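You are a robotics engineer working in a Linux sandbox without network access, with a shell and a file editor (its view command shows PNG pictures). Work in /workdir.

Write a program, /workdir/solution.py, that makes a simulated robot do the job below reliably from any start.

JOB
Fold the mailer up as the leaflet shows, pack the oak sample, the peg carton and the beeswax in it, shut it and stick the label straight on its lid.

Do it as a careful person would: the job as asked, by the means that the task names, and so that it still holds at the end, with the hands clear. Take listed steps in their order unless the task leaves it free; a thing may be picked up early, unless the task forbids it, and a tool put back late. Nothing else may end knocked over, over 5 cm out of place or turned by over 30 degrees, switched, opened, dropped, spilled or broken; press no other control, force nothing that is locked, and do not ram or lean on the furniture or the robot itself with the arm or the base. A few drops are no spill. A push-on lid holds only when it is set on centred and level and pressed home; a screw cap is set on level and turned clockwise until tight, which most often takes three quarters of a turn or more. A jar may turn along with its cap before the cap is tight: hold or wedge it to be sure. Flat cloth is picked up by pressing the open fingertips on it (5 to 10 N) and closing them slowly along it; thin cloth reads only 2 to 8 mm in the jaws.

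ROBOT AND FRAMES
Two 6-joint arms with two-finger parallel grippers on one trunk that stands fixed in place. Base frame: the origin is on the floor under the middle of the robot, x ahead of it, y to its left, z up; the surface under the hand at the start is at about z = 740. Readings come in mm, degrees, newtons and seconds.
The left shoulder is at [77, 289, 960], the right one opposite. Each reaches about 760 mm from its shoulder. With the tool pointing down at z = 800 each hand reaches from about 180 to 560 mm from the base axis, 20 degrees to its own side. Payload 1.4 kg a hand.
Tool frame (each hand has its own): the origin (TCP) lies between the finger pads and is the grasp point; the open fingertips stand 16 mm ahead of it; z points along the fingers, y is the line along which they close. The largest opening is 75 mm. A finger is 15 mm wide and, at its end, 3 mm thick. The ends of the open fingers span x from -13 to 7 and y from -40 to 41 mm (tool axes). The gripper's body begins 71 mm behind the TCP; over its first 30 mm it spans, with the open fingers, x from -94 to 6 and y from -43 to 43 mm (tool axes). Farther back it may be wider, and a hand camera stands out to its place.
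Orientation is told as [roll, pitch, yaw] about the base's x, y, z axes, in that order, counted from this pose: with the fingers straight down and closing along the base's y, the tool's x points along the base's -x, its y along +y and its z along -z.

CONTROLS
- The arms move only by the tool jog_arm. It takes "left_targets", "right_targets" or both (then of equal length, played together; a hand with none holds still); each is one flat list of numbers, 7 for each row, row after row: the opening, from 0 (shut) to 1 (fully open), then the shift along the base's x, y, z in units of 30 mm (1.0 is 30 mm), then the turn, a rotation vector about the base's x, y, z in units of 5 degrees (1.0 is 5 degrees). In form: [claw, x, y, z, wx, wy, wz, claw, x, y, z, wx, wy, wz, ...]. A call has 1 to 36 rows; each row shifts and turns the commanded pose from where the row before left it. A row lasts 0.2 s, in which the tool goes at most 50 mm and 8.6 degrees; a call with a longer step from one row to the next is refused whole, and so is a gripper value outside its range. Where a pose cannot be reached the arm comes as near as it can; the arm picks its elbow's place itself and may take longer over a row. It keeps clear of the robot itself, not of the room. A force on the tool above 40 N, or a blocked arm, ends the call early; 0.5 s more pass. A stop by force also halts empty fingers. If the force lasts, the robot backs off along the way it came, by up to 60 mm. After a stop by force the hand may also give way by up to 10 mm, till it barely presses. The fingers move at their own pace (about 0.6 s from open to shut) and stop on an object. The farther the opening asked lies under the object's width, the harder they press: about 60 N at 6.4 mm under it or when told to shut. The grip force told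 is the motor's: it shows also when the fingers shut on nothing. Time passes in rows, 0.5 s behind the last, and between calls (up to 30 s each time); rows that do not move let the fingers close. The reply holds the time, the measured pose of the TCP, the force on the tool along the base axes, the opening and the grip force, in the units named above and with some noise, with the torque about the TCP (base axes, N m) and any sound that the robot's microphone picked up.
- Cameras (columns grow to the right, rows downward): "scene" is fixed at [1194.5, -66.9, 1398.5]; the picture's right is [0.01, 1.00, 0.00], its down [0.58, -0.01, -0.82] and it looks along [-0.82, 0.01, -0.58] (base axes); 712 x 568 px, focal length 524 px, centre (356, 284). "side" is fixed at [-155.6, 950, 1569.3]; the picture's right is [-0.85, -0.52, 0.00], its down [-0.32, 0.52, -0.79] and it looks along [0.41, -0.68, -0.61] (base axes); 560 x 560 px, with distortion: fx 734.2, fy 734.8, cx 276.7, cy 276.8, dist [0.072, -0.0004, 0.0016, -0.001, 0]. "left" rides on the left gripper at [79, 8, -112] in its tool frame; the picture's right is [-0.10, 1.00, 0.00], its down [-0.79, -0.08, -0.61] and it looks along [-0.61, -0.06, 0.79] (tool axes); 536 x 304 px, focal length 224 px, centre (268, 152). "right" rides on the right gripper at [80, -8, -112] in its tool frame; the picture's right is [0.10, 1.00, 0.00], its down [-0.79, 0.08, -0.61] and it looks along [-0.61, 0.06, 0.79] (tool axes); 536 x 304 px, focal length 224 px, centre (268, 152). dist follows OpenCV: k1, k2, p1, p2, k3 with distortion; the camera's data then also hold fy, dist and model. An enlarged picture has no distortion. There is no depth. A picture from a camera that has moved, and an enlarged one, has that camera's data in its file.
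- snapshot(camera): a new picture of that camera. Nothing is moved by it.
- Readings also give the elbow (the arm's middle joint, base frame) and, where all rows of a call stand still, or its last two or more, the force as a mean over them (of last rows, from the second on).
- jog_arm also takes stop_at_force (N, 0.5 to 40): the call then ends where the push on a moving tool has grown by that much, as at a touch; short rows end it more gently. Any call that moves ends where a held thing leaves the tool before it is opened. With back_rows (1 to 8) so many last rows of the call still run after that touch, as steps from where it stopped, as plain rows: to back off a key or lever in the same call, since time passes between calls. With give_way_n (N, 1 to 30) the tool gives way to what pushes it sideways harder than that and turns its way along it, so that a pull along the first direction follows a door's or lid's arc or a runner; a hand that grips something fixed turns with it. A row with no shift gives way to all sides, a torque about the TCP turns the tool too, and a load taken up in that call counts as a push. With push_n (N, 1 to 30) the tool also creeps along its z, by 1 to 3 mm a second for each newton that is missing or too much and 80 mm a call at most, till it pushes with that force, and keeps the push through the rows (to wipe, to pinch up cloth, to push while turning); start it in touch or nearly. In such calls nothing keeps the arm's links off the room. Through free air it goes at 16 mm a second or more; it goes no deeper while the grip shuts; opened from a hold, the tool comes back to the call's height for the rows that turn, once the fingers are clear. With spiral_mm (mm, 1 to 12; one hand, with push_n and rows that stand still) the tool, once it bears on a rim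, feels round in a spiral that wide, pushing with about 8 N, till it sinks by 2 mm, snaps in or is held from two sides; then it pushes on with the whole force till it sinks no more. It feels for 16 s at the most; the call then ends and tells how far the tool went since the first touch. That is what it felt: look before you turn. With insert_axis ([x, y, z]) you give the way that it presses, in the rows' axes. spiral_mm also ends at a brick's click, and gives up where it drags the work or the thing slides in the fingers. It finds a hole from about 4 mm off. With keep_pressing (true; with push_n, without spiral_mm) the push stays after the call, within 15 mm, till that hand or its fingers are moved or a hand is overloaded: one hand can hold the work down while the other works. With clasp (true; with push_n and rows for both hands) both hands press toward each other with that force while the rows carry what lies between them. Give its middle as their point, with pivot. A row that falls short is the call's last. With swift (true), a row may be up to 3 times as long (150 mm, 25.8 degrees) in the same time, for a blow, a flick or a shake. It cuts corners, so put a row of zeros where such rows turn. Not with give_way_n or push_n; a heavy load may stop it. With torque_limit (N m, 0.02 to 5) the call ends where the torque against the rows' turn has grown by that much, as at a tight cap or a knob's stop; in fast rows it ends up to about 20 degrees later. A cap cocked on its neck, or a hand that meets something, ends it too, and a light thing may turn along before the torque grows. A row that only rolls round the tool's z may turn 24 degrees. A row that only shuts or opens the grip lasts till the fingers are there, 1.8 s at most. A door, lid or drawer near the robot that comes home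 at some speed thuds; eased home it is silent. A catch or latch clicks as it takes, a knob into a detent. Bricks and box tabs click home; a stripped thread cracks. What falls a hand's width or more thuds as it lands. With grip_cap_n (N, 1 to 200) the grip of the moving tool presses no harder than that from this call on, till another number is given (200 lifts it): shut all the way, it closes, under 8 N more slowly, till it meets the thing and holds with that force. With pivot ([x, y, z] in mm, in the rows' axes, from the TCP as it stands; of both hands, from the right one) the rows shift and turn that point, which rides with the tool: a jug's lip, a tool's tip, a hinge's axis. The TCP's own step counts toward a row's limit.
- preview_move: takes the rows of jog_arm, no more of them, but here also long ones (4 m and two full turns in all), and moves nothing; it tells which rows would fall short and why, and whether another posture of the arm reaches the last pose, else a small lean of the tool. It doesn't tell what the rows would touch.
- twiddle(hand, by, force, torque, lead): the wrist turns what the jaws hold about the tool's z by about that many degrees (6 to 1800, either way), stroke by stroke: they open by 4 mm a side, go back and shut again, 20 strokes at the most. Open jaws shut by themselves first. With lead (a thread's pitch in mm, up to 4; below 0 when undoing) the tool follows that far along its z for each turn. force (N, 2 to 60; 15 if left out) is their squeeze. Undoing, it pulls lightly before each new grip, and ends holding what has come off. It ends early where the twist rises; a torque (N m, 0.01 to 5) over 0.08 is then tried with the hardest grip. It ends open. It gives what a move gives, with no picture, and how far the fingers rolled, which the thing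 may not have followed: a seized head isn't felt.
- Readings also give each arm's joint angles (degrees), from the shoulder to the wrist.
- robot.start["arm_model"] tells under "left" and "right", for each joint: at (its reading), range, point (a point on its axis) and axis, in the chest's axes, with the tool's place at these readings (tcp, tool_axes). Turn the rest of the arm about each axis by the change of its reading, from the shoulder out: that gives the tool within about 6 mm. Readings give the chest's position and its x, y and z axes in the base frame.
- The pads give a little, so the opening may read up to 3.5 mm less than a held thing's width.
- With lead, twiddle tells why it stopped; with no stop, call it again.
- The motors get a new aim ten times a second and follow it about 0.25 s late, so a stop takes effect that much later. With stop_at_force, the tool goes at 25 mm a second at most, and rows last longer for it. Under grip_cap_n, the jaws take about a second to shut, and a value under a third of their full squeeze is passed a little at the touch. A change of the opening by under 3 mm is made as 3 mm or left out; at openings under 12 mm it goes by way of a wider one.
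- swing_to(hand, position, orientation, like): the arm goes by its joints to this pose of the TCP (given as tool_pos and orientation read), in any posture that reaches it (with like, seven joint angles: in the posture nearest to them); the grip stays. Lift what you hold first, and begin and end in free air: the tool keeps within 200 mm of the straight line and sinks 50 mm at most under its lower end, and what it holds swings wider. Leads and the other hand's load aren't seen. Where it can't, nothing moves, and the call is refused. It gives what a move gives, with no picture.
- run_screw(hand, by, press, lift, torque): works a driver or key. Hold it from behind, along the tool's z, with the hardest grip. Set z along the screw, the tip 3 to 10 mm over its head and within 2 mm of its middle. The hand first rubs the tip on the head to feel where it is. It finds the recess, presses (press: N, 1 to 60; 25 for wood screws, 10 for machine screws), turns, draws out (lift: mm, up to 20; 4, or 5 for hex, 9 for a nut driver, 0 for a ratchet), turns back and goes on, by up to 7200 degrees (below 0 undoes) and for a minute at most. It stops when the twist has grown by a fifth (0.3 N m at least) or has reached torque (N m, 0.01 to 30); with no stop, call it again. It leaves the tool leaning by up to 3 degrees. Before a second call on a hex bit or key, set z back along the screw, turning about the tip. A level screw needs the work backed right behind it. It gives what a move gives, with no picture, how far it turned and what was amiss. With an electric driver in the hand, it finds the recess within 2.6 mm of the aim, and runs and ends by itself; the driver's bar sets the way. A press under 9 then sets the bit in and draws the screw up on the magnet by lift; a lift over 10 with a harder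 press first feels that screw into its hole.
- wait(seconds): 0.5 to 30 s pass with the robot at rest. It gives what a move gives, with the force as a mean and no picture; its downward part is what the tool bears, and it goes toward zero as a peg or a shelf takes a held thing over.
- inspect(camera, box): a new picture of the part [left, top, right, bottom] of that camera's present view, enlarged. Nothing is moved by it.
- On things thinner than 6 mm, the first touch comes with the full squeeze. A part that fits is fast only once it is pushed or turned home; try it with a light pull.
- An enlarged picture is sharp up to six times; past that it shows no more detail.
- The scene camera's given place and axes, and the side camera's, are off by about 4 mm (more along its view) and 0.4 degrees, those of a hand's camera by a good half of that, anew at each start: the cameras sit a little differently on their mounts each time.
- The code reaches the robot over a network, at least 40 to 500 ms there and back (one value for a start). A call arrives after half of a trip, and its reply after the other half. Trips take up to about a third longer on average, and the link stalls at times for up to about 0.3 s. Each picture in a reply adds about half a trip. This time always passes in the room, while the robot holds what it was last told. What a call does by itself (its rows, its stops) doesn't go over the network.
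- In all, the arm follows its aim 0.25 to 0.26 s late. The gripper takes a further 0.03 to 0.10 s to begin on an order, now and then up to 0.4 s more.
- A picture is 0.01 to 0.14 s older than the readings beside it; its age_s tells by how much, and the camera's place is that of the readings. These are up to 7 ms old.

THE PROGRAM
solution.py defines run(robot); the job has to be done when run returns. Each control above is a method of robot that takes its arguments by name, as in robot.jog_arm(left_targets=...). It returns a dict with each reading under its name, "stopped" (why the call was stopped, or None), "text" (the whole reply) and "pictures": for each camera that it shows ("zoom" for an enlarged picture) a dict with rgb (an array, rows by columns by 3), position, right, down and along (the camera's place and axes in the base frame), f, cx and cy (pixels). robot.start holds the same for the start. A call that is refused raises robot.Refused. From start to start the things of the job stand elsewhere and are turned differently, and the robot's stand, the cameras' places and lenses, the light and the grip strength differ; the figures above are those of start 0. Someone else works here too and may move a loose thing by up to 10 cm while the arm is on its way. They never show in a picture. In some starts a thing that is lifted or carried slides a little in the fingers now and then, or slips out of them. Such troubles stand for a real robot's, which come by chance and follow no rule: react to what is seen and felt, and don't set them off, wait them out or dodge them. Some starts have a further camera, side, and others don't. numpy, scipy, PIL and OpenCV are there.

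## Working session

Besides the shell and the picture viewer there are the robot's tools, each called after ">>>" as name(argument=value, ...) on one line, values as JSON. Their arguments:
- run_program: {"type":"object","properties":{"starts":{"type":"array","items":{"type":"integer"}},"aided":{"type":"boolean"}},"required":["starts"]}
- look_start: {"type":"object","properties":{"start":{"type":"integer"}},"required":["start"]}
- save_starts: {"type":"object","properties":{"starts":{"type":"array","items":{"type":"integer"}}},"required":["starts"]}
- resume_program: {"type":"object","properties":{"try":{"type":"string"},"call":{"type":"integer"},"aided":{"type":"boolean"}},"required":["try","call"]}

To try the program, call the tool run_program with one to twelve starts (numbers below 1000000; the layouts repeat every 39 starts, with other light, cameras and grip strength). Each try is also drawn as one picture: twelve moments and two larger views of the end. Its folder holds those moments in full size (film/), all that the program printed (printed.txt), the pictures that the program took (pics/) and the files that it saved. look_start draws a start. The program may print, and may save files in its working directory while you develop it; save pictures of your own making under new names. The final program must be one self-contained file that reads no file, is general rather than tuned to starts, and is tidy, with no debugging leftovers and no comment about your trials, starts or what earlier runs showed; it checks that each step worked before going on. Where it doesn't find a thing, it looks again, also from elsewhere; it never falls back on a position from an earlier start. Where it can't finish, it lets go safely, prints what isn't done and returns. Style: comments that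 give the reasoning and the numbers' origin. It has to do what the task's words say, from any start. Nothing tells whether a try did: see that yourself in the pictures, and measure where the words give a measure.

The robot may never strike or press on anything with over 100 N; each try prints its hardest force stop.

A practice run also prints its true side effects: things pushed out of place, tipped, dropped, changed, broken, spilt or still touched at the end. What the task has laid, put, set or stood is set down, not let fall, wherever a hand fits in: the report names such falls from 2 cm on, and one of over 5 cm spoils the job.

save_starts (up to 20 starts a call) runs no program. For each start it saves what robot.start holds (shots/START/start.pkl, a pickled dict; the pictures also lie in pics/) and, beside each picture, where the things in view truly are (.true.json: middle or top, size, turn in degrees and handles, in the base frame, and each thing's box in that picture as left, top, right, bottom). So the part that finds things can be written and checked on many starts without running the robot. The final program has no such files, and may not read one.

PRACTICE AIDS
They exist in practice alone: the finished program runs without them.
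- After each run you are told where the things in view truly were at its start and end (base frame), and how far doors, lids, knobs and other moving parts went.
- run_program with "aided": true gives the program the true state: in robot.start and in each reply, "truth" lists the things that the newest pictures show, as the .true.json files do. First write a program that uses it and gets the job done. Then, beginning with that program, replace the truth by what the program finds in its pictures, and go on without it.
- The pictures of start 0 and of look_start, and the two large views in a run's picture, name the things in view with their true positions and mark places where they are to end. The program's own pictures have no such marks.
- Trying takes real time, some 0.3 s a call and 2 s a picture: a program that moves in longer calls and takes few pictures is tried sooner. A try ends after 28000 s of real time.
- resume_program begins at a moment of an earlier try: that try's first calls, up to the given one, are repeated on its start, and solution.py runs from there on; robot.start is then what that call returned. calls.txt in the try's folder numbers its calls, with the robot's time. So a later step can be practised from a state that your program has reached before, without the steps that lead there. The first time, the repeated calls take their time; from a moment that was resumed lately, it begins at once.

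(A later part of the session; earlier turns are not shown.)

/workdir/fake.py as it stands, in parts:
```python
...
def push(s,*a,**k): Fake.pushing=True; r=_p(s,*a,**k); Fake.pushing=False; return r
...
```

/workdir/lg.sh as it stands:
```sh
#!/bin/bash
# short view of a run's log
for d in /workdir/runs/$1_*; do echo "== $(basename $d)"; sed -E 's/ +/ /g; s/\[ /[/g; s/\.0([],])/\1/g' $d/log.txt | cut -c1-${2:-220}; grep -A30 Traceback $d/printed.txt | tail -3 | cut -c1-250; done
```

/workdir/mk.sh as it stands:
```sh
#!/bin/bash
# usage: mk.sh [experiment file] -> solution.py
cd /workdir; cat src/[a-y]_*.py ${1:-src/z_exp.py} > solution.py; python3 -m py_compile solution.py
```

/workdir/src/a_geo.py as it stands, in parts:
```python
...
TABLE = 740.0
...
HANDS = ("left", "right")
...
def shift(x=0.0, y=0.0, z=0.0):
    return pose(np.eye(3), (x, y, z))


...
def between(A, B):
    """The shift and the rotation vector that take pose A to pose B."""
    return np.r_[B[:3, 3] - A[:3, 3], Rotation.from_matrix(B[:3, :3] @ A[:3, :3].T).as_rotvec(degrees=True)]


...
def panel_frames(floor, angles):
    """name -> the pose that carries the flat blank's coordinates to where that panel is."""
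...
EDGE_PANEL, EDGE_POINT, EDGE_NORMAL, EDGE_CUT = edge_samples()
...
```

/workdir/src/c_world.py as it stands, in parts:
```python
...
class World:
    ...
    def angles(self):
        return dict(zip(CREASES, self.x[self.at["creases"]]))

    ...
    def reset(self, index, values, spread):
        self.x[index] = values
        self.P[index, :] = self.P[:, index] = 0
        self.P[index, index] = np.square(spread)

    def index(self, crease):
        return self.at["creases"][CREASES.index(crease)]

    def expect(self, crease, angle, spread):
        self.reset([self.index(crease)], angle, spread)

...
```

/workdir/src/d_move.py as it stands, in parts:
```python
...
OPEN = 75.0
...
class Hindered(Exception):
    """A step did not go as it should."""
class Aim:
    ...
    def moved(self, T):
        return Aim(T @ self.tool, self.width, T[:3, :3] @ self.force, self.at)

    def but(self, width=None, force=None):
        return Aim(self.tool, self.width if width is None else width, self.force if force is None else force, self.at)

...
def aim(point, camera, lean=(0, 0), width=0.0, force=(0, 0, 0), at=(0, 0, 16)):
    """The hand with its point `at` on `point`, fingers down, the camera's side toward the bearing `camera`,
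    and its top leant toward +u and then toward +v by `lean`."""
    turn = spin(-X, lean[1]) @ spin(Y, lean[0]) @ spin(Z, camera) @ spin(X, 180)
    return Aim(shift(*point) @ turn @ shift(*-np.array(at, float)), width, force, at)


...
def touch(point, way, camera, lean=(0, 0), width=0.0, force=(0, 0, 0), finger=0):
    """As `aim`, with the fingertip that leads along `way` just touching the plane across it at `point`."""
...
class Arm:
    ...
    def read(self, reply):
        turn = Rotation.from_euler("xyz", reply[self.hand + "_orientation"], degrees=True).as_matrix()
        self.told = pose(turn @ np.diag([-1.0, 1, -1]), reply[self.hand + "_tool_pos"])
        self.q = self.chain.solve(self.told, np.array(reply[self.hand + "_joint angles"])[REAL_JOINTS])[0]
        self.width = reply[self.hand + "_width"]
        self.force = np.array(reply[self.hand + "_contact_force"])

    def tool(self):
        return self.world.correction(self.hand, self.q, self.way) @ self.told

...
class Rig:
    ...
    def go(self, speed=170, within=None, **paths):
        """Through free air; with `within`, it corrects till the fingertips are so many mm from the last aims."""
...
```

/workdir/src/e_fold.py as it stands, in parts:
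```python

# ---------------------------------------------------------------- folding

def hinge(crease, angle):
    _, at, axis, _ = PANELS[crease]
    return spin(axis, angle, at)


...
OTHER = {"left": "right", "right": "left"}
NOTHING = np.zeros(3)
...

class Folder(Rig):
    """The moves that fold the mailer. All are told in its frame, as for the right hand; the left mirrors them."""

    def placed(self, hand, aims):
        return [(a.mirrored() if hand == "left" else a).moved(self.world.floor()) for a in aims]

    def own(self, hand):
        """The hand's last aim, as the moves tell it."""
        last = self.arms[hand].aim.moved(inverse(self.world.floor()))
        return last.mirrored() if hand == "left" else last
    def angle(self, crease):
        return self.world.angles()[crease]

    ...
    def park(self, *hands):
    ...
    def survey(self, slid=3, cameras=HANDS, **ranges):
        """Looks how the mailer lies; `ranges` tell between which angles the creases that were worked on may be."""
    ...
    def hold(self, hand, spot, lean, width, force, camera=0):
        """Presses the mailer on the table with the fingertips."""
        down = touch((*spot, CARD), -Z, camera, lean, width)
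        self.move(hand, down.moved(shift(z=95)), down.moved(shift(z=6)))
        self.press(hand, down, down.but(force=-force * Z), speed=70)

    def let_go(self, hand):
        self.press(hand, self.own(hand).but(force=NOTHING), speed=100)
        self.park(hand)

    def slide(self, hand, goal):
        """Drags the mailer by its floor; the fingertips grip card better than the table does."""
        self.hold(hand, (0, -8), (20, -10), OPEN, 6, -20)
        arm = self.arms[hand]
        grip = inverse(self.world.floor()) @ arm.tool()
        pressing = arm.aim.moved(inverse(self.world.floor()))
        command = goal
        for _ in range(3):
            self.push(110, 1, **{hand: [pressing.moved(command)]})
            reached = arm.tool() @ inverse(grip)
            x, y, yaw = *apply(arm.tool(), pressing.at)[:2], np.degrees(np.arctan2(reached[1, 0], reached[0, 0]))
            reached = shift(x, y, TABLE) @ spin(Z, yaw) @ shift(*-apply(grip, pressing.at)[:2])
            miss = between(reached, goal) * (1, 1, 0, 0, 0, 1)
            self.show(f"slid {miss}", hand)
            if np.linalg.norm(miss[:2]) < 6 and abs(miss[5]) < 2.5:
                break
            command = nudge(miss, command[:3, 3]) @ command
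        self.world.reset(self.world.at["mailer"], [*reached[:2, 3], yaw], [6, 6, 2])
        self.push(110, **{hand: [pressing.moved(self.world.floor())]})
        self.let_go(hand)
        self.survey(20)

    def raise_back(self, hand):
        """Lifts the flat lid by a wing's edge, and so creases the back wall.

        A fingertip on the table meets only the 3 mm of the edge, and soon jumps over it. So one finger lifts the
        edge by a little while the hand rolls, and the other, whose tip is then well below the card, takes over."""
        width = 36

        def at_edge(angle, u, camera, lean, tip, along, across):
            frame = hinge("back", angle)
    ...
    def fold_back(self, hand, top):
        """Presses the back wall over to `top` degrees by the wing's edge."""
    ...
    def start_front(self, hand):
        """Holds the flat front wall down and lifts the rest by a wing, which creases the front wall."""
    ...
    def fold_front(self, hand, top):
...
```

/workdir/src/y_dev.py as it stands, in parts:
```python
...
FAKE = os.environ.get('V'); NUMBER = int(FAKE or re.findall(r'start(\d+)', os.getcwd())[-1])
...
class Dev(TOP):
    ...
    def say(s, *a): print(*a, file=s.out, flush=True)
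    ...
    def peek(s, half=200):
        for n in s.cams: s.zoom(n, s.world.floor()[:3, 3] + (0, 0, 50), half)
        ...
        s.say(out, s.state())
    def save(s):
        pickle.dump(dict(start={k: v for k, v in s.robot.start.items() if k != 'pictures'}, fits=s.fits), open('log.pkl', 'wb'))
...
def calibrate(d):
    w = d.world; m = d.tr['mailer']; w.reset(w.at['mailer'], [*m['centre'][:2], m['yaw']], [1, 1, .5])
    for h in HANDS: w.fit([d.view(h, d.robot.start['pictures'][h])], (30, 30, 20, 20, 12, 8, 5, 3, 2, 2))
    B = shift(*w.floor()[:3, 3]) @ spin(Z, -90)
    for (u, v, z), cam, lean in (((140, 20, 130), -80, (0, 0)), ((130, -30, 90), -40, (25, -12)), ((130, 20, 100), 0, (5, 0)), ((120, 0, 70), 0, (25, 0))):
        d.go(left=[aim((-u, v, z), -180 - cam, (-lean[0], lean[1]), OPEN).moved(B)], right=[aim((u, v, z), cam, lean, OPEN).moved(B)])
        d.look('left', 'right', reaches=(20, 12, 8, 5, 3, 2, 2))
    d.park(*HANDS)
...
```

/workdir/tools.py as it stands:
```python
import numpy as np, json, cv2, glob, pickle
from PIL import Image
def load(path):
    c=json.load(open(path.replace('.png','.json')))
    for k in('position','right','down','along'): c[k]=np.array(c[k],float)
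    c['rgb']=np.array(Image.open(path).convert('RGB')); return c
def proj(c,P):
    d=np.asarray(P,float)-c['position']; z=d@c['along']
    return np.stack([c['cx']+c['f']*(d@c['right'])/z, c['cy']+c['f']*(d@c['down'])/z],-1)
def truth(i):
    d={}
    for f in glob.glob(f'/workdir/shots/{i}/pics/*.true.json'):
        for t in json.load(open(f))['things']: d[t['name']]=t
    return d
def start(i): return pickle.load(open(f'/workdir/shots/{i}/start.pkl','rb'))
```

View /workdir/tmp/m.png

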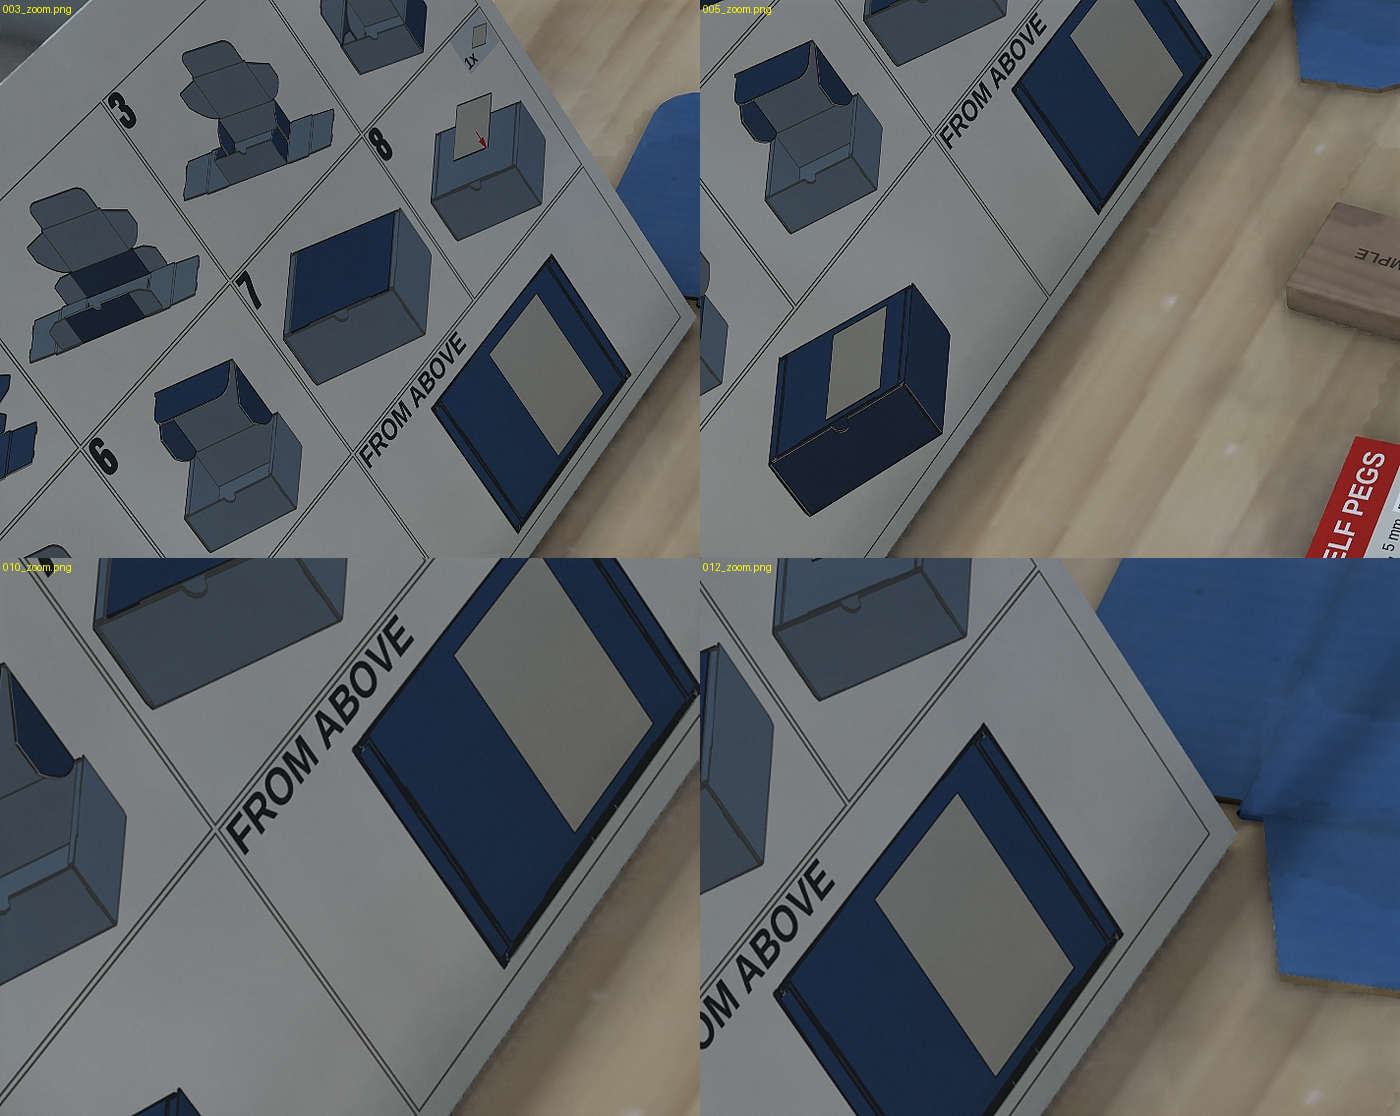

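```bash
cd /workdir; python3 - <<'E'
import re
s=open('src/e_fold.py').read()
a=s.index('    def slide(self'); b=s.index('    def raise_back')
s=s[:a]+s[b:]
# split: the general helpers go to Worker, the folds to Folder
a=s.index('    def raise_back')
head,folds=s[:a],s[a:]
head=head.replace('class Folder(Rig):','class Worker(Rig):').replace('''The moves that fold the mailer. All are told''','''Moves about the mailer. All are told''')
open('src/e_work.py','w').write(head.rstrip()+'\n')
open('src/g_fold.py','w').write('\n\n# ---------------------------------------------------------------- folding\n\nclass Folder(Pusher):\n'+folds)
E
rm src/e_fold.py
cat > src/f_push.py <<'E'


# ---------------------------------------------------------------- pushing the blank to where it can be worked on
# Places on the table are complex numbers here (x + iy); a lie is the blank's place and its turn, of length 1.

SIDE = {"left": 1, "right": -1}
# Where the blank's friction acts and its radius of gyration, from the area of its panels.
FRICTION_MIDDLE, FRICTION_RADIUS = 50j, 165.0
# Edges that a fingertip can push on, with their inward normals; the last three rise with the lid.
PUSH_SITES = [(236, -1), (207 + 54j, -1j), (207 - 54j, 1j), (45 - 127.5j, 1j), (144 - 86j, -1),
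              (144 + 86j, -1), (141 + 197j, -1), (131 + 117.5j, -0.47 - 0.88j)]
RUN_UP = 19.0


def flat(points):
    return np.asarray(points)[..., 0] + 1j * np.asarray(points)[..., 1]


def bearing(z):
    return np.degrees(np.angle(z))


def heading(degrees):
    return np.exp(1j * np.radians(degrees))


def pushed(site, force, travel):
    """The blank's shift and turn, in its own frame, while a fingertip that sticks at `site` travels so far."""
    rate = (np.conj(site - FRICTION_MIDDLE) * force).imag / FRICTION_RADIUS ** 2 + 1e-9
    turn = np.exp(1j * rate * travel / np.abs(force + 1j * rate * (site - FRICTION_MIDDLE)))
    return (force - 1j * rate * FRICTION_MIDDLE) * (turn - 1) / (1j * rate), turn


def apart(place, turn, goals):
    """How far each lie is from the nearest of the goals."""
    middles = [p + r * FRICTION_MIDDLE for p, r in ((place, turn), goals)]
    return np.hypot(np.abs(middles[0][..., None] - middles[1]),
                    FRICTION_RADIUS * np.angle(turn[..., None] / goals[1])).min(-1)


class Room:
    """How far each place on the table is from the nearest of some outlines, each widened by its own margin."""

    def __init__(self, outlines):
        self.distance = np.full((300, 500), 999, np.float32)
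        for outline, margin in outlines:
            free = np.ones((300, 500), np.uint8)
            cv2.fillPoly(free, [np.round(np.c_[outline.imag / 4 + 250, outline.real / 4]).astype(np.int32)], 0)
            signed = cv2.distanceTransform(free, cv2.DIST_L2, 5) - cv2.distanceTransform(1 - free, cv2.DIST_L2, 5)
            self.distance = np.minimum(self.distance, 4 * signed - margin)

    def __call__(self, z):
        return self.distance[np.clip(z.real / 4 + 0.5, 0, 299).astype(int), np.clip(z.imag / 4 + 250.5, 0, 499).astype(int)]


class Pusher(Worker):
    def lie(self):
        x, y, yaw = self.world.x[self.world.at["mailer"]]
        return np.array([x + 1j * y]), np.array([heading(yaw)])

    def footprint(self):
        """Points on the blank's outline, seen from above, that are low enough to meet the feeder."""
        frames = np.array(list(panel_frames(np.eye(4), self.world.angles()).values()))[EDGE_PANEL]
        points = (np.einsum("nij,nj->ni", frames[:, :3, :3], EDGE_POINT) + frames[:, :3, 3])[EDGE_CUT]
        return flat(points[points[:, 2] < 85][::7])

    def reach(self, hand, z):
        """By how many mm an upright hand's place on the table is within its reach and clear of the crossbar."""
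        distance = np.abs(z - flat(self.arms[hand].chain.points[0]))
        return np.min([505 - distance, distance - 215, z.real - 232, SIDE[hand] * z.imag + 90], 0)

    def next_push(self, goals, within):
        """The first push of the shortest series that a beam search finds toward one of the goals."""
        sites = PUSH_SITES[:5] if self.angle("back") > 5 else PUSH_SITES
        sites = sites + [(-np.conj(site), -np.conj(normal)) for site, normal in sites]
        pushes = np.array([(site, normal, normal * heading(slant), travel) for site, normal in sites
                           for slant in (-18, 0, 18) for travel in (12, 24, 40, 65, 100)])
        site, normal, force, travel = pushes.T
        for_blank, for_hand = Room(self.outlines(8, 12)), Room(self.outlines(32, 65))
        outline = self.footprint()
        place, turn = self.lie()
        # What is too near already may stay so, but get no nearer.
        least = min(for_blank(place + turn * outline).min() - 1, 0)
        first, best = None, (np.inf, None)
        for depth in range(7):
            p, r = place[:, None], turn[:, None]
            lies = [(p + r * step, r * spun) for step, spun in (pushed(site, force, travel.real * k) for k in (0.5, 1))]
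            tips = np.array([p + r * (site - RUN_UP * normal)] + [p2 + r2 * (site - 7 * normal) for p2, r2 in lies])
            fine = (np.max([self.reach(hand, tips).min(0) for hand in HANDS], 0) > 0) & (for_hand(tips).min(0) > 0)
            parent, action = np.nonzero(fine & (lies[1][0].real > 255))
            fine = np.min([for_blank(p2[parent, action, None] + r2[parent, action, None] * outline).min(1)
                           for p2, r2 in lies], 0) >= least
            parent, action = parent[fine], action[fine]
            if len(parent) == 0:
                break
            place, turn = (part[parent, action] for part in lies[1])
            left = apart(place, turn, goals)
            # Of series that end alike, the one whose first push gains most is the least hurt by a surprise.
            first = np.c_[action, left] if first is None else first[parent]
            cost = np.maximum(left, within / 2) + 0.12 * first[:, 1]
            order = np.argsort(cost)
            if cost[order[0]] + within / 2 * depth < best[0]:
                best = cost[order[0]] + within / 2 * depth, int(first[order[0], 0])
            if left[order[0]] < within / 2:
                break
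            cells = np.round(np.c_[place.real, place.imag, np.angle(turn) * FRICTION_RADIUS][order] / 14)
            kept = order[np.sort(np.unique(cells, axis=0, return_index=True)[1])[:70]]
            place, turn, first = place[kept], turn[kept], first[kept]
        if best[1] is None:
            raise Hindered("no edge of the blank can be pushed")
        return pushes[best[1]]

    def push_blank(self, site, normal, force, travel):
        (place,), (turn,) = self.lie()
        step, spun = pushed(site, force, np.linspace(0, travel.real, 5))
        tips = place + turn * np.r_[site - RUN_UP * normal, step + spun * (site - 7 * normal)]
        hand = max(HANDS, key=lambda hand: self.reach(hand, tips).min())
        # The camera points outward, as far as the wrist turns; the 4 degrees of lean keep the tip from riding up.
        arm_bearing = SIDE[hand] * bearing(tips.mean() - flat(self.arms[hand].chain.points[0]))
        camera, lean = SIDE[hand] * max(90, arm_bearing + 80), 4 * turn * normal
        ways = np.gradient(tips) / np.abs(np.gradient(tips))
        path = [touch((tip.real, tip.imag, TABLE), -Z, camera, (lean.real, lean.imag), 0,
                      (2.5 * way.real, 2.5 * way.imag, -2)) for tip, way in zip(tips, ways)]
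        start = path[0].but(force=NOTHING)
        self.stand_by(OTHER[hand])
        self.go(**{hand: [start.moved(shift(z=95)), start.moved(shift(z=5))]}, within=2.5)
        self.push(50, 1, **{hand: [start.but(force=-3 * Z)]})
        self.push(60, 1, **{hand: path[1:]})
        back = path[-1].but(force=NOTHING).moved(shift(-6 * ways[-1].real, -6 * ways[-1].imag, 3))
        self.go(**{hand: [back, back.moved(shift(z=110))]})
        place, turn = place + turn * step[-1], turn * spun[-1]
        self.world.reset(self.world.at["mailer"], (place.real, place.imag, bearing(turn)), (3, 3, 1))
        self.say(f'push {hand} {site} {force:.1f} {travel.real} -> {place:.0f} {bearing(turn):.0f}')
        self.survey(12 + travel.real / 3, (hand, "scene"))

    def bring(self, goals, within=14):
        """Pushes the blank till it lies near one of the goals (x, y, yaw)."""
        goals = flat(goals), heading(np.array(goals)[:, 2])
        for _ in range(24):
            if apart(*self.lie(), goals)[0] < within:
                return
            self.push_blank(*self.next_push(goals, within))
        raise Hindered("the blank could not be pushed to a place where it can be folded")

    def stand_by(self, *hands):
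        """Takes hands up and out to their own sides."""
        paths = {}
        for hand in hands:
            now, aside = self.arms[hand].aim.but(force=NOTHING), aim((330, 290 * SIDE[hand], 880), 120 * SIDE[hand], width=OPEN)
            if np.abs(between(now.tool, aside.tool)).max() > 1:
                paths[hand] = [now.moved(shift(z=max(860 - now.tool[2, 3], 0))), aside]
        if paths:
            self.go(**paths)
E
python3 - <<'E'
s=open('/workdir/src/y_dev.py').read()
s=s.replace("    def save(s):","""    def outlines(s, low, tall):
        out = []
        for n, t in s.tr.items():
            if n in ('oak sample', 'peg carton', 'beeswax', 'label'):
                a, b = (120, 125) if n == 'label' else t['size'][:2]
                out.append((flat(t['centre']) + heading(t['yaw']) * (np.array([a + b * 1j, a - b * 1j, -a - b * 1j, -a + b * 1j]) / 2 + (28j if n == 'label' else 0)), tall if n == 'label' else low))
        return out
    def save(s):""")
open('/workdir/src/y_dev.py','w').write(s)
E
cat > src/z_exp.py <<'E'
def stages(d):
    def fake(**k):
        if FAKE:
            for c, a in k.items(): d.world.expect(c.replace('_', ' '), a, 1)
    return [('cal', lambda: calibrate(d)),
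            ('p1', lambda: (d.bring([(315, y, -105) for y in range(-90, -24, 10)]), d.park(*HANDS))),
            ('raise', lambda: (d.raise_back('right'), fake(back=28))),
            ('p2', lambda: (d.bring([(380, y, -90) for y in range(-20, 21, 10)]), d.park(*HANDS))),
            ('back', lambda: (d.hold('left', (203, 0), (30, 0), OPEN, 25), d.fold_back('right', 165), fake(back=85), d.let_go('left'))),
            ('start', lambda: (d.start_front('right'), fake(front=28))),
            ('front', lambda: (d.hold('left', (203, 0), (30, 0), OPEN, 25), d.fold_front('right', 165), fake(front=85), d.let_go('left'), d.peek())),
            ]
E
./mk.sh; V=7 python3 fake.py 7; grep push tmp/fake/log.txt; V=28 python3 fake.py 28; grep push tmp/fake/log.txt
```

```text
start 7 cpu 5.1 126 t=200 pressed: r [ 40 -10 
push right (131+117.5j) -0.2-1.0j 100.0 -> 305+10j -103
push left (-236+0j) 1.0+0.3j 65.0 -> 310-49j -106
push left (-207+54j) -0.3-1.0j 24.0 -> 301-47j -102
push left (-144-86j) 1.0+0.3j 40.0 -> 304-80j -97
push right (236+0j) -1.0+0.3j 12.0 -> 309-70j -96
push left (-207-54j) -0.3+1.0j 12.0 -> 313-68j -98
push right (236+0j) -1.0+0.3j 12.0 -> 318-58j -98
push right (236+0j) -1.0+0.0j 100.0 -> 338+33j -107
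push right (236+0j) -1.0+0.3j 65.0 -> 371+82j -103
push left (-144-86j) 1.0+0.3j 100.0 -> 383+0j -90
start 28 cpu 4.5 99 t=164 pressed: r [40 -9 10]
   84 ['l bar 21 (0.7) #4 w4'] < 86 t=138 pinched
   98 ['r bar 16 (0.6) #9 palm'] < 99 t=164 pressed
push left (-144+86j) 1.0+0.0j 100.0 -> 332-86j -103
push right (131+117.5j) -0.7-0.7j 40.0 -> 315-52j -106
push left (-236+0j) 1.0+0.3j 24.0 -> 316-73j -108
push left (-144-86j) 1.0+0.3j 65.0 -> 318-127j -99
push right (236+0j) -1.0+0.3j 100.0 -> 357-45j -94
push right (236+0j) -1.0+0.3j 40.0 -> 371-11j -92
```

```bash
cd /workdir; sed -i 's/for travel in (12, 24, 40, 65, 100)/for travel in (10, 18, 28, 40, 54, 70, 88, 108)/; s/within \/ 2/0.7 * within/g; s/\[:70\]/[:120]/' src/f_push.py; ./mk.sh; V=7 python3 fake.py 7; grep push tmp/fake/log.txt; V=28 python3 fake.py 28; grep push tmp/fake/log.txt
```

```text
start 7 cpu 4.6 112 t=179 pressed: r [ 40 -10 
   97 ['l bar 17 (0.6) #4 w4'] < 99 t=153 pinched
   111 ['r bar 12 (0.4) #9 palm'] < 112 t=179 pressed
push right (131+117.5j) -0.2-1.0j 88.0 -> 312+6j -101
push left (-236+0j) 1.0+0.3j 70.0 -> 319-58j -105
push left (-207+54j) -0.3-1.0j 40.0 -> 304-55j -98
push left (-144-86j) 1.0+0.3j 10.0 -> 305-64j -97
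push right (236+0j) -1.0+0.3j 10.0 -> 309-55j -96
push right (236+0j) -1.0+0.0j 88.0 -> 323+25j -104
push right (236+0j) -1.0+0.3j 70.0 -> 356+80j -100
push left (-144-86j) 1.0+0.3j 88.0 -> 370+8j -89
start 28 cpu 3.9 93 t=157 pressed: r [ 40 -10  
   18 ['left joint 4 j4 [ 39.  61.  37.  84.  93. -51.]'] < 35 t=44 edge
   21 ['left joint 4 j4 [ 39.  61.  37.  84.  93. -51.]'] < 35 t=44 edge
   78 ['l bar 20 (0.7) #4 w4'] < 80 t=131 pinched
   92 ['r bar 16 (0.6) #9 palm'] < 93 t=157 pressed
push left (-144+86j) 1.0+0.0j 108.0 -> 331-93j -104
push right (207+54j) 0.3-1.0j 18.0 -> 324-91j -107
push left (-144-86j) 1.0+0.0j 54.0 -> 316-127j -98
push right (236+0j) -1.0+0.3j 88.0 -> 350-54j -94
push right (236+0j) -1.0+0.3j 70.0 -> 373+5j -90
```

>>> run_program(starts=[7,28], aided=true)

```text
start 7: the program ran to its end; ended at 167 s after 108 calls; force stops 0; side effects: care box left inner is still touched; picture: runs/030_start7/film.png
truly, at the start (base frame, mm): mailer middle [366.0, -20.0, 741.0], turned -87.0 degrees; oak sample middle [531.0, 375.0, 748.0], turned -112.0 degrees; mailer inside top [370.0, -19.0, 743.0], turned -87.0 degrees; peg carton middle [423.0, 370.0, 748.0], turned -75.0 degrees; beeswax middle [318.0, 352.0, 748.0], turned 148.0 degrees; label middle [393.0, -336.0, 815.0], turned -83.0 degrees; mailer front wall middle [273.0, -24.0, 741.0], turned to 0.0 degrees (shut 90.0, open 0.0); mailer left inner wall middle [357.0, 183.0, 741.0], turned to 0.0 degrees (shut 90.0, open 0.0); mailer right front ear middle [279.0, -140.0, 741.0], turned to -0.0 degrees (shut 90.0, open 0.0); mailer left wall top middle [359.0, 146.0, 741.0], turned to 0.0 degrees (shut 90.0, open 0.0); mailer left front ear middle [269.0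, 93.0, 741.0], turned to -0.0 degrees (shut 90.0, open 0.0); mailer left outer wall middle [360.0, 108.0, 741.0], turned to -0.0 degrees (shut 90.0, open 0.0); mailer right outer wall middle [371.0, -147.0, 741.0], turned to -0.0 degrees (shut 90.0, open 0.0); mailer right wall top middle [373.0, -185.0, 741.0], turned to 0.0 degrees (shut 90.0, open 0.0); mailer back wall middle [459.0, -16.0, 741.0], turned to -0.0 degrees (shut 90.0, open 0.0); mailer left back ear middle [453.0, 101.0, 741.0], turned to 0.0 degrees (shut 90.0, open 0.0)
truly, at the end (base frame, mm): mailer middle [382.0, -7.0, 742.0], turned -89.0 degrees; oak sample middle [531.0, 375.0, 748.0], turned -112.0 degrees; mailer inside top [386.0, -7.0, 743.0], turned -89.0 degrees; peg carton middle [423.0, 370.0, 748.0], turned -75.0 degrees; beeswax middle [318.0, 352.0, 748.0], turned 148.0 degrees; label middle [393.0, -336.0, 815.0], turned -83.0 degrees; mailer left inner wall middle [380.0, 197.0, 741.0], turned to 0.1 degrees (shut 90.0, open 0.0); mailer left wall top middle [380.0, 159.0, 741.0], turned to -0.1 degrees (shut 90.0, open 0.0); mailer left outer wall middle [380.0, 121.0, 742.0], turned to -0.0 degrees (shut 90.0, open 0.0); mailer front wall middle [289.0, -7.0, 742.0], turned to 0.0 degrees (shut 90.0, open 0.0); mailer right front ear middle [291.0, -124.0, 742.0], turned to 0.0 degrees (shut 90.0, open 0.0); mailer left front ear middle [288.0, 109.0, 742.0], turned to 0.0 degrees (shut 90.0, open 0.0); mailer left back ear middle [473.0, 111.0, 742.0], turned to 0.0 degrees (shut 90.0, open 0.0); mailer right outer wall middle [383.0, -135.0, 742.0], turned to 0.0 degrees (shut 90.0, open 0.0); mailer right wall top middle [383.0, -172.0, 742.0], turned to -0.0 degrees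 (shut 90.0, open 0.0); mailer left lid wing middle [566.0, 103.0, 742.0], turned to 0.0 degrees (shut 90.0, open 0.0)
truly, parts that move: mailer front wall turns from 90 (shut) to 0 (open) degrees: 0 at the start, 0 to 0 on the way, 0 at the end; mailer left inner wall turns from 90 (shut) to 0 (open) degrees: 0 at the start, 0 to 0.1 on the way, 0.1 at the end; mailer right front ear turns from 90 (shut) to 0 (open) degrees: -0 at the start, -0 to -0 on the way, 0 at the end; mailer left wall top turns from 90 (shut) to 0 (open) degrees: 0 at the start, -0.1 to 0 on the way, -0.1 at the end; mailer left front ear turns from 90 (shut) to 0 (open) degrees: -0 at the start, -0 to -0 on the way, 0 at the end; mailer left outer wall turns from 90 (shut) to 0 (open) degrees: -0 at the start, -0 to -0 on the way, -0 at the end; mailer right outer wall turns from 90 (shut) to 0 (open) degrees: -0 at the start, -0 to -0 on the way, 0 at the end; mailer right wall top turns from 90 (shut) to 0 (open) degrees: 0 at the start, 0 to 0 on the way, -0 at the end
Traceback (most recent call last):
  File "solution.py", line 1173, in run
    step(); d.checkpoint(name)
    ~~~~^^
  File "solution.py", line 1195, in <lambda>
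    ('front', lambda: (d.hold('left', (203, 0), (30, 0), OPEN, 25), d.fold_front('right', 165), fake(front=85), d.let_go('left'), d.peek())),
                                                                    ~~~~~~~~~~~~^^^^^^^^^^^^^^
  File "solution.py", line 1089, in fold_front
    self.move(hand, near.moved(shift(z=80)), near)
    ~~~~~~~~~^^^^^^^^^^^^^^^^^^^^^^^^^^^^^^^^^^^^^
  File "solution.py", line 813, in move
    self.go(**options, **{hand: self.placed(hand, aims)})
    ~~~~~~~^^^^^^^^^^^^^^^^^^^^^^^^^^^^^^^^^^^^^^^^^^^^^^
  File "solution.py", line 739, in go
    self.play(paths, speed, rest=1 if within else 0)
    ~~~~~~~~~^^^^^^^^^^^^^^^^^^^^^^^^^^^^^^^^^^^^^^^
  File "solution.py", line 731, in play
    raise Hindered(reply["stopped"] or "a pose was out of reach")
<run_path>.Hindered: a pose was out of reach

start 28: the program ran to its end; ended at 115 s after 78 calls; force stops 1, the hardest at 40 N; side effects: none; picture: runs/030_start28/film.png
truly, at the start (base frame, mm): mailer middle [347.0, 0.0, 741.0], turned -96.0 degrees; oak sample middle [306.0, 309.0, 748.0], turned 99.0 degrees; mailer inside top [351.0, 0.0, 743.0], turned -96.0 degrees; peg carton middle [489.0, 365.0, 748.0], turned 147.0 degrees; beeswax middle [277.0, 187.0, 748.0], turned -63.0 degrees; label middle [475.0, -380.0, 815.0], turned -98.0 degrees; mailer right front ear middle [243.0, -106.0, 741.0], turned to -0.0 degrees (shut 90.0, open 0.0); mailer front wall middle [254.0, 10.0, 741.0], turned to 0.0 degrees (shut 90.0, open 0.0); mailer right outer wall middle [334.0, -127.0, 741.0], turned to -0.0 degrees (shut 90.0, open 0.0); mailer right wall top middle [330.0, -165.0, 741.0], turned to 0.0 degrees (shut 90.0, open 0.0); mailer left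 front ear middle [267.0, 125.0, 741.0], turned to -0.0 degrees (shut 90.0, open 0.0); mailer right inner wall middle [326.0, -202.0, 741.0], turned to 0.0 degrees (shut 90.0, open 0.0); mailer left wall top middle [364.0, 165.0, 741.0], turned to 0.0 degrees (shut 90.0, open 0.0); mailer left inner wall middle [367.0, 202.0, 741.0], turned to 0.0 degrees (shut 90.0, open 0.0); mailer left outer wall middle [360.0, 127.0, 741.0], turned to -0.0 degrees (shut 90.0, open 0.0); mailer right back ear middle [427.0, -125.0, 741.0], turned to 0.0 degrees (shut 90.0, open 0.0)
truly, at the end (base frame, mm): mailer middle [373.0, -19.0, 742.0], turned -93.0 degrees; oak sample middle [306.0, 309.0, 748.0], turned 99.0 degrees; mailer inside top [377.0, -19.0, 743.0], turned -93.0 degrees; peg carton middle [489.0, 365.0, 748.0], turned 147.0 degrees; beeswax middle [277.0, 187.0, 748.0], turned -63.0 degrees; label middle [474.0, -381.0, 815.0], turned -97.0 degrees; mailer left inner wall middle [384.0, 184.0, 742.0], turned to 0.0 degrees (shut 90.0, open 0.0); mailer left wall top middle [382.0, 146.0, 742.0], turned to -0.0 degrees (shut 90.0, open 0.0); mailer right lid wing middle [553.0, -136.0, 742.0], turned to 0.0 degrees (shut 90.0, open 0.0); mailer left outer wall middle [380.0, 109.0, 742.0], turned to 0.0 degrees (shut 90.0, open 0.0); mailer tuck flap middle [647.0, -33.0, 742.0], turned to 0.0 degrees (shut 90.0, open 0.0); mailer lid middle [559.0, -29.0, 741.0], turned to 0.0 degrees (shut 90.0, open 0.0); mailer left back ear middle [471.0, 92.0, 742.0], turned to 0.0 degrees (shut 90.0, open 0.0); mailer left front ear middle [287.0, 102.0, 742.0], turned to 0.0 degrees (shut 90.0, open 0.0); mailer right back ear middle [460.0, -140.0, 742.0], turned to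 0.0 degrees (shut 90.0, open 0.0); mailer back wall middle [467.0, -24.0, 742.0], turned to -0.0 degrees (shut 90.0, open 0.0)
truly, parts that move: mailer right front ear turns from 90 (shut) to 0 (open) degrees: -0 at the start, -0 to -0 on the way, 0 at the end; mailer front wall turns from 90 (shut) to 0 (open) degrees: 0 at the start, 0 to 0 on the way, 0 at the end; mailer right outer wall turns from 90 (shut) to 0 (open) degrees: -0 at the start, -0 to 0.1 on the way, 0.1 at the end; mailer right wall top turns from 90 (shut) to 0 (open) degrees: 0 at the start, 0 to 0 on the way, -0 at the end; mailer left front ear turns from 90 (shut) to 0 (open) degrees: -0 at the start, -0 to -0 on the way, 0 at the end; mailer right inner wall turns from 90 (shut) to 0 (open) degrees: 0 at the start, 0 to 0 on the way, 0 at the end; mailer left wall top turns from 90 (shut) to 0 (open) degrees: 0 at the start, 0 to 0 on the way, -0 at the end; mailer left inner wall turns from 90 (shut) to 0 (open) degrees: 0 at the start, 0 to 0 on the way, 0 at the end
Traceback (most recent call last):
  File "solution.py", line 1173, in run
    step(); d.checkpoint(name)
    ~~~~^^
  File "solution.py", line 1193, in <lambda>
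    ('back', lambda: (d.hold('left', (203, 0), (30, 0), OPEN, 25), d.fold_back('right', 165), fake(back=85), d.let_go('left'))),
                                                                   ~~~~~~~~~~~^^^^^^^^^^^^^^
  File "solution.py", line 1054, in fold_back
    self.move(hand, near.moved(shift(60, 0, 40)), near.moved(shift(z=35)), near)
    ~~~~~~~~~^^^^^^^^^^^^^^^^^^^^^^^^^^^^^^^^^^^^^^^^^^^^^^^^^^^^^^^^^^^^^^^^^^^
  File "solution.py", line 813, in move
    self.go(**options, **{hand: self.placed(hand, aims)})
    ~~~~~~~^^^^^^^^^^^^^^^^^^^^^^^^^^^^^^^^^^^^^^^^^^^^^^
  File "solution.py", line 739, in go
    self.play(paths, speed, rest=1 if within else 0)
    ~~~~~~~~~^^^^^^^^^^^^^^^^^^^^^^^^^^^^^^^^^^^^^^^
  File "solution.py", line 731, in play
    raise Hindered(reply["stopped"] or "a pose was out of reach")
<run_path>.Hindered: stopped in row 17 (right hand): the force on the tool passed its limit at 40 N (the readings are from after the stop); the commanded pose is now the measured one
```

```bash
cd /workdir; ./lg.sh 030
```

```text
== 030_start28
== cal done at call 14 t=12
push left (-144+86j) 1.0+0.0j 108.0 -> 331-93j -104
 look 21 413/618 [328.4 -94.1 -107.2] | M=328,-95,742,-107,0 
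push left (-207+54j) -0.3-1.0j 18.0 -> 322-93j -104
 look 27 432/611 [325.4 -94.5 -105.5] | M=325,-95,742,-106,0 
== p1 done at call 29 t=33
 look 37 85/220 [325.6 -95.2 -105.6] | M=325,-95,741,-106,0 
39 t=48 edge: r [123 209 13] err[-9 -9 13] w36 M=325,-95,741,-106,0 
40 t=51 first: r [131 203 14] err[-1 -14 -3] w36 M=325,-95,741,-106,0 
41 t=54 second: r [92 217 15] err[-2 -14 -3] w36 M=325,-95,741,-106,0 
42 t=57 25: r [92 176 58] err[-2 -40 -15] w36 M=325,-95,741,-106,0 
43 t=60 80: r [94 76 158] err[0 -15 -13] w36 M=325,-95,741,-106,0 
 look 49 504/679 [324.9 -95.2 -105.7] | M=325,-95,741,-106,0 
== raise done at call 50 t=73
push right (144+86j) -1.0+0.3j 88.0 -> 355-44j -94
 look 59 512/663 [351.1 -52. -96.9] | M=351,-52,742,-97,0 
push right (236+0j) -1.0+0.3j 54.0 -> 371-7j -94
 look 66 495/623 [366.9 -16.4 -95.6] | M=367,-16,741,-96,0 
push right (207-54j) 0.0+1.0j 40.0 -> 382-23j -89
 look 73 479/603 [373.3 -17.8 -92.8] | M=373,-18,742,-93,0 
== p2 done at call 75 t=107
 78 ['stopped in row 17 (right hand): the force on the tool passed its limit at 40 N (the readings are from after the stop); the commanded pose is now the measured one']
    raise Hindered(reply["stopped"] or "a pose was out of reach")
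<run_path>.Hindered: stopped in row 17 (right hand): the force on the tool passed its limit at 40 N (the readings are from after the stop); the commanded pose is now the measured one

== 030_start7
== cal done at call 14 t=11
push right (131+117.5j) -0.2-1.0j 88.0 -> 312+6j -101
 look 21 374/660 [320.5 12. -102.2] | M=320,13,742,-102,0 
push left (-144+86j) 1.0+0.0j 40.0 -> 312-22j -105
 look 28 352/598 [309.6 -29. -107.8] | M=310,-29,742,-107,0 
== p1 done at call 30 t=33
 look 37 102/215 [309.8 -29.1 -107.7] | M=310,-29,741,-107,0 
39 t=46 edge: r [131 216 0] err[-1 -2 0] w36 M=310,-29,741,-107,0 
40 t=49 first: r [131 214 16] err[-1 -3 -1] w36 M=310,-29,741,-108,0 rlw=5 bw=3 li=2
41 t=52 second: r [92 210 16] err[-2 -20 -2] w36 M=310,-29,741,-108,0 
42 t=54 25: r [90 176 64] err[-4 -40 -9] w36 M=310,-29,741,-108,0 
43 t=58 80: r [97 76 163] err[3 -15 -9] w36 M=310,-29,741,-108,0 
 look 49 504/668 [309.5 -29.5 -107.8] | M=310,-29,742,-107,0 
== raise done at call 50 t=69
push right (144+86j) -1.0+0.3j 88.0 -> 342+20j -96
 look 58 396/661 [334.4 23. -93.9] | M=334,23,742,-94,0 
push right (207-54j) -0.3+1.0j 54.0 -> 357+23j -86
 look 64 452/636 [359.2 29.6 -84.1] | M=359,29,742,-84,0 
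push left (-144+86j) 1.0+0.3j 54.0 -> 374-4j -91
 look 71 464/620 [369.1 -8.9 -94.8] | M=369,-9,742,-95,0 
push right (207-54j) -0.3+1.0j 28.0 -> 381-9j -90
 look 78 408/605 [382.8 -6. -89.4] | M=382,-6,742,-89,0 
== p2 done at call 80 t=111
84 t=124 pressed: r [107 -91 37] err[2 -2 -5] w0 M=382,-6,742,-89,0 
 look 88 305/447 [381.9 -5.1 -89.7] | M=382,-6,742,-89,0 
== back done at call 91 t=137
95 t=145 pinched: r [112 208 7] err[-2 7 5] w0 M=382,-6,742,-89,0 
96 t=150 lifted: r [108 -4 260] err[-6 3 10] w0 M=382,-6,742,-89,0 
97 t=152 lowered: r [113 59 155] err[-1 2 -5] w0 M=382,-6,742,-89,0 
 look 104 596/669 [382.4 -5.9 -89.6] | M=382,-7,742,-89,0 
== start done at call 105 t=162
 108 ["right hand out of reach, approached as far as the arm can: row 7 (row 7: the arm would meet the robot's body; short by 4.0 mm and 0.0 degrees)"]
    raise Hindered(reply["stopped"] or "a pose was out of reach")
<run_path>.Hindered: a pose was out of reach
```

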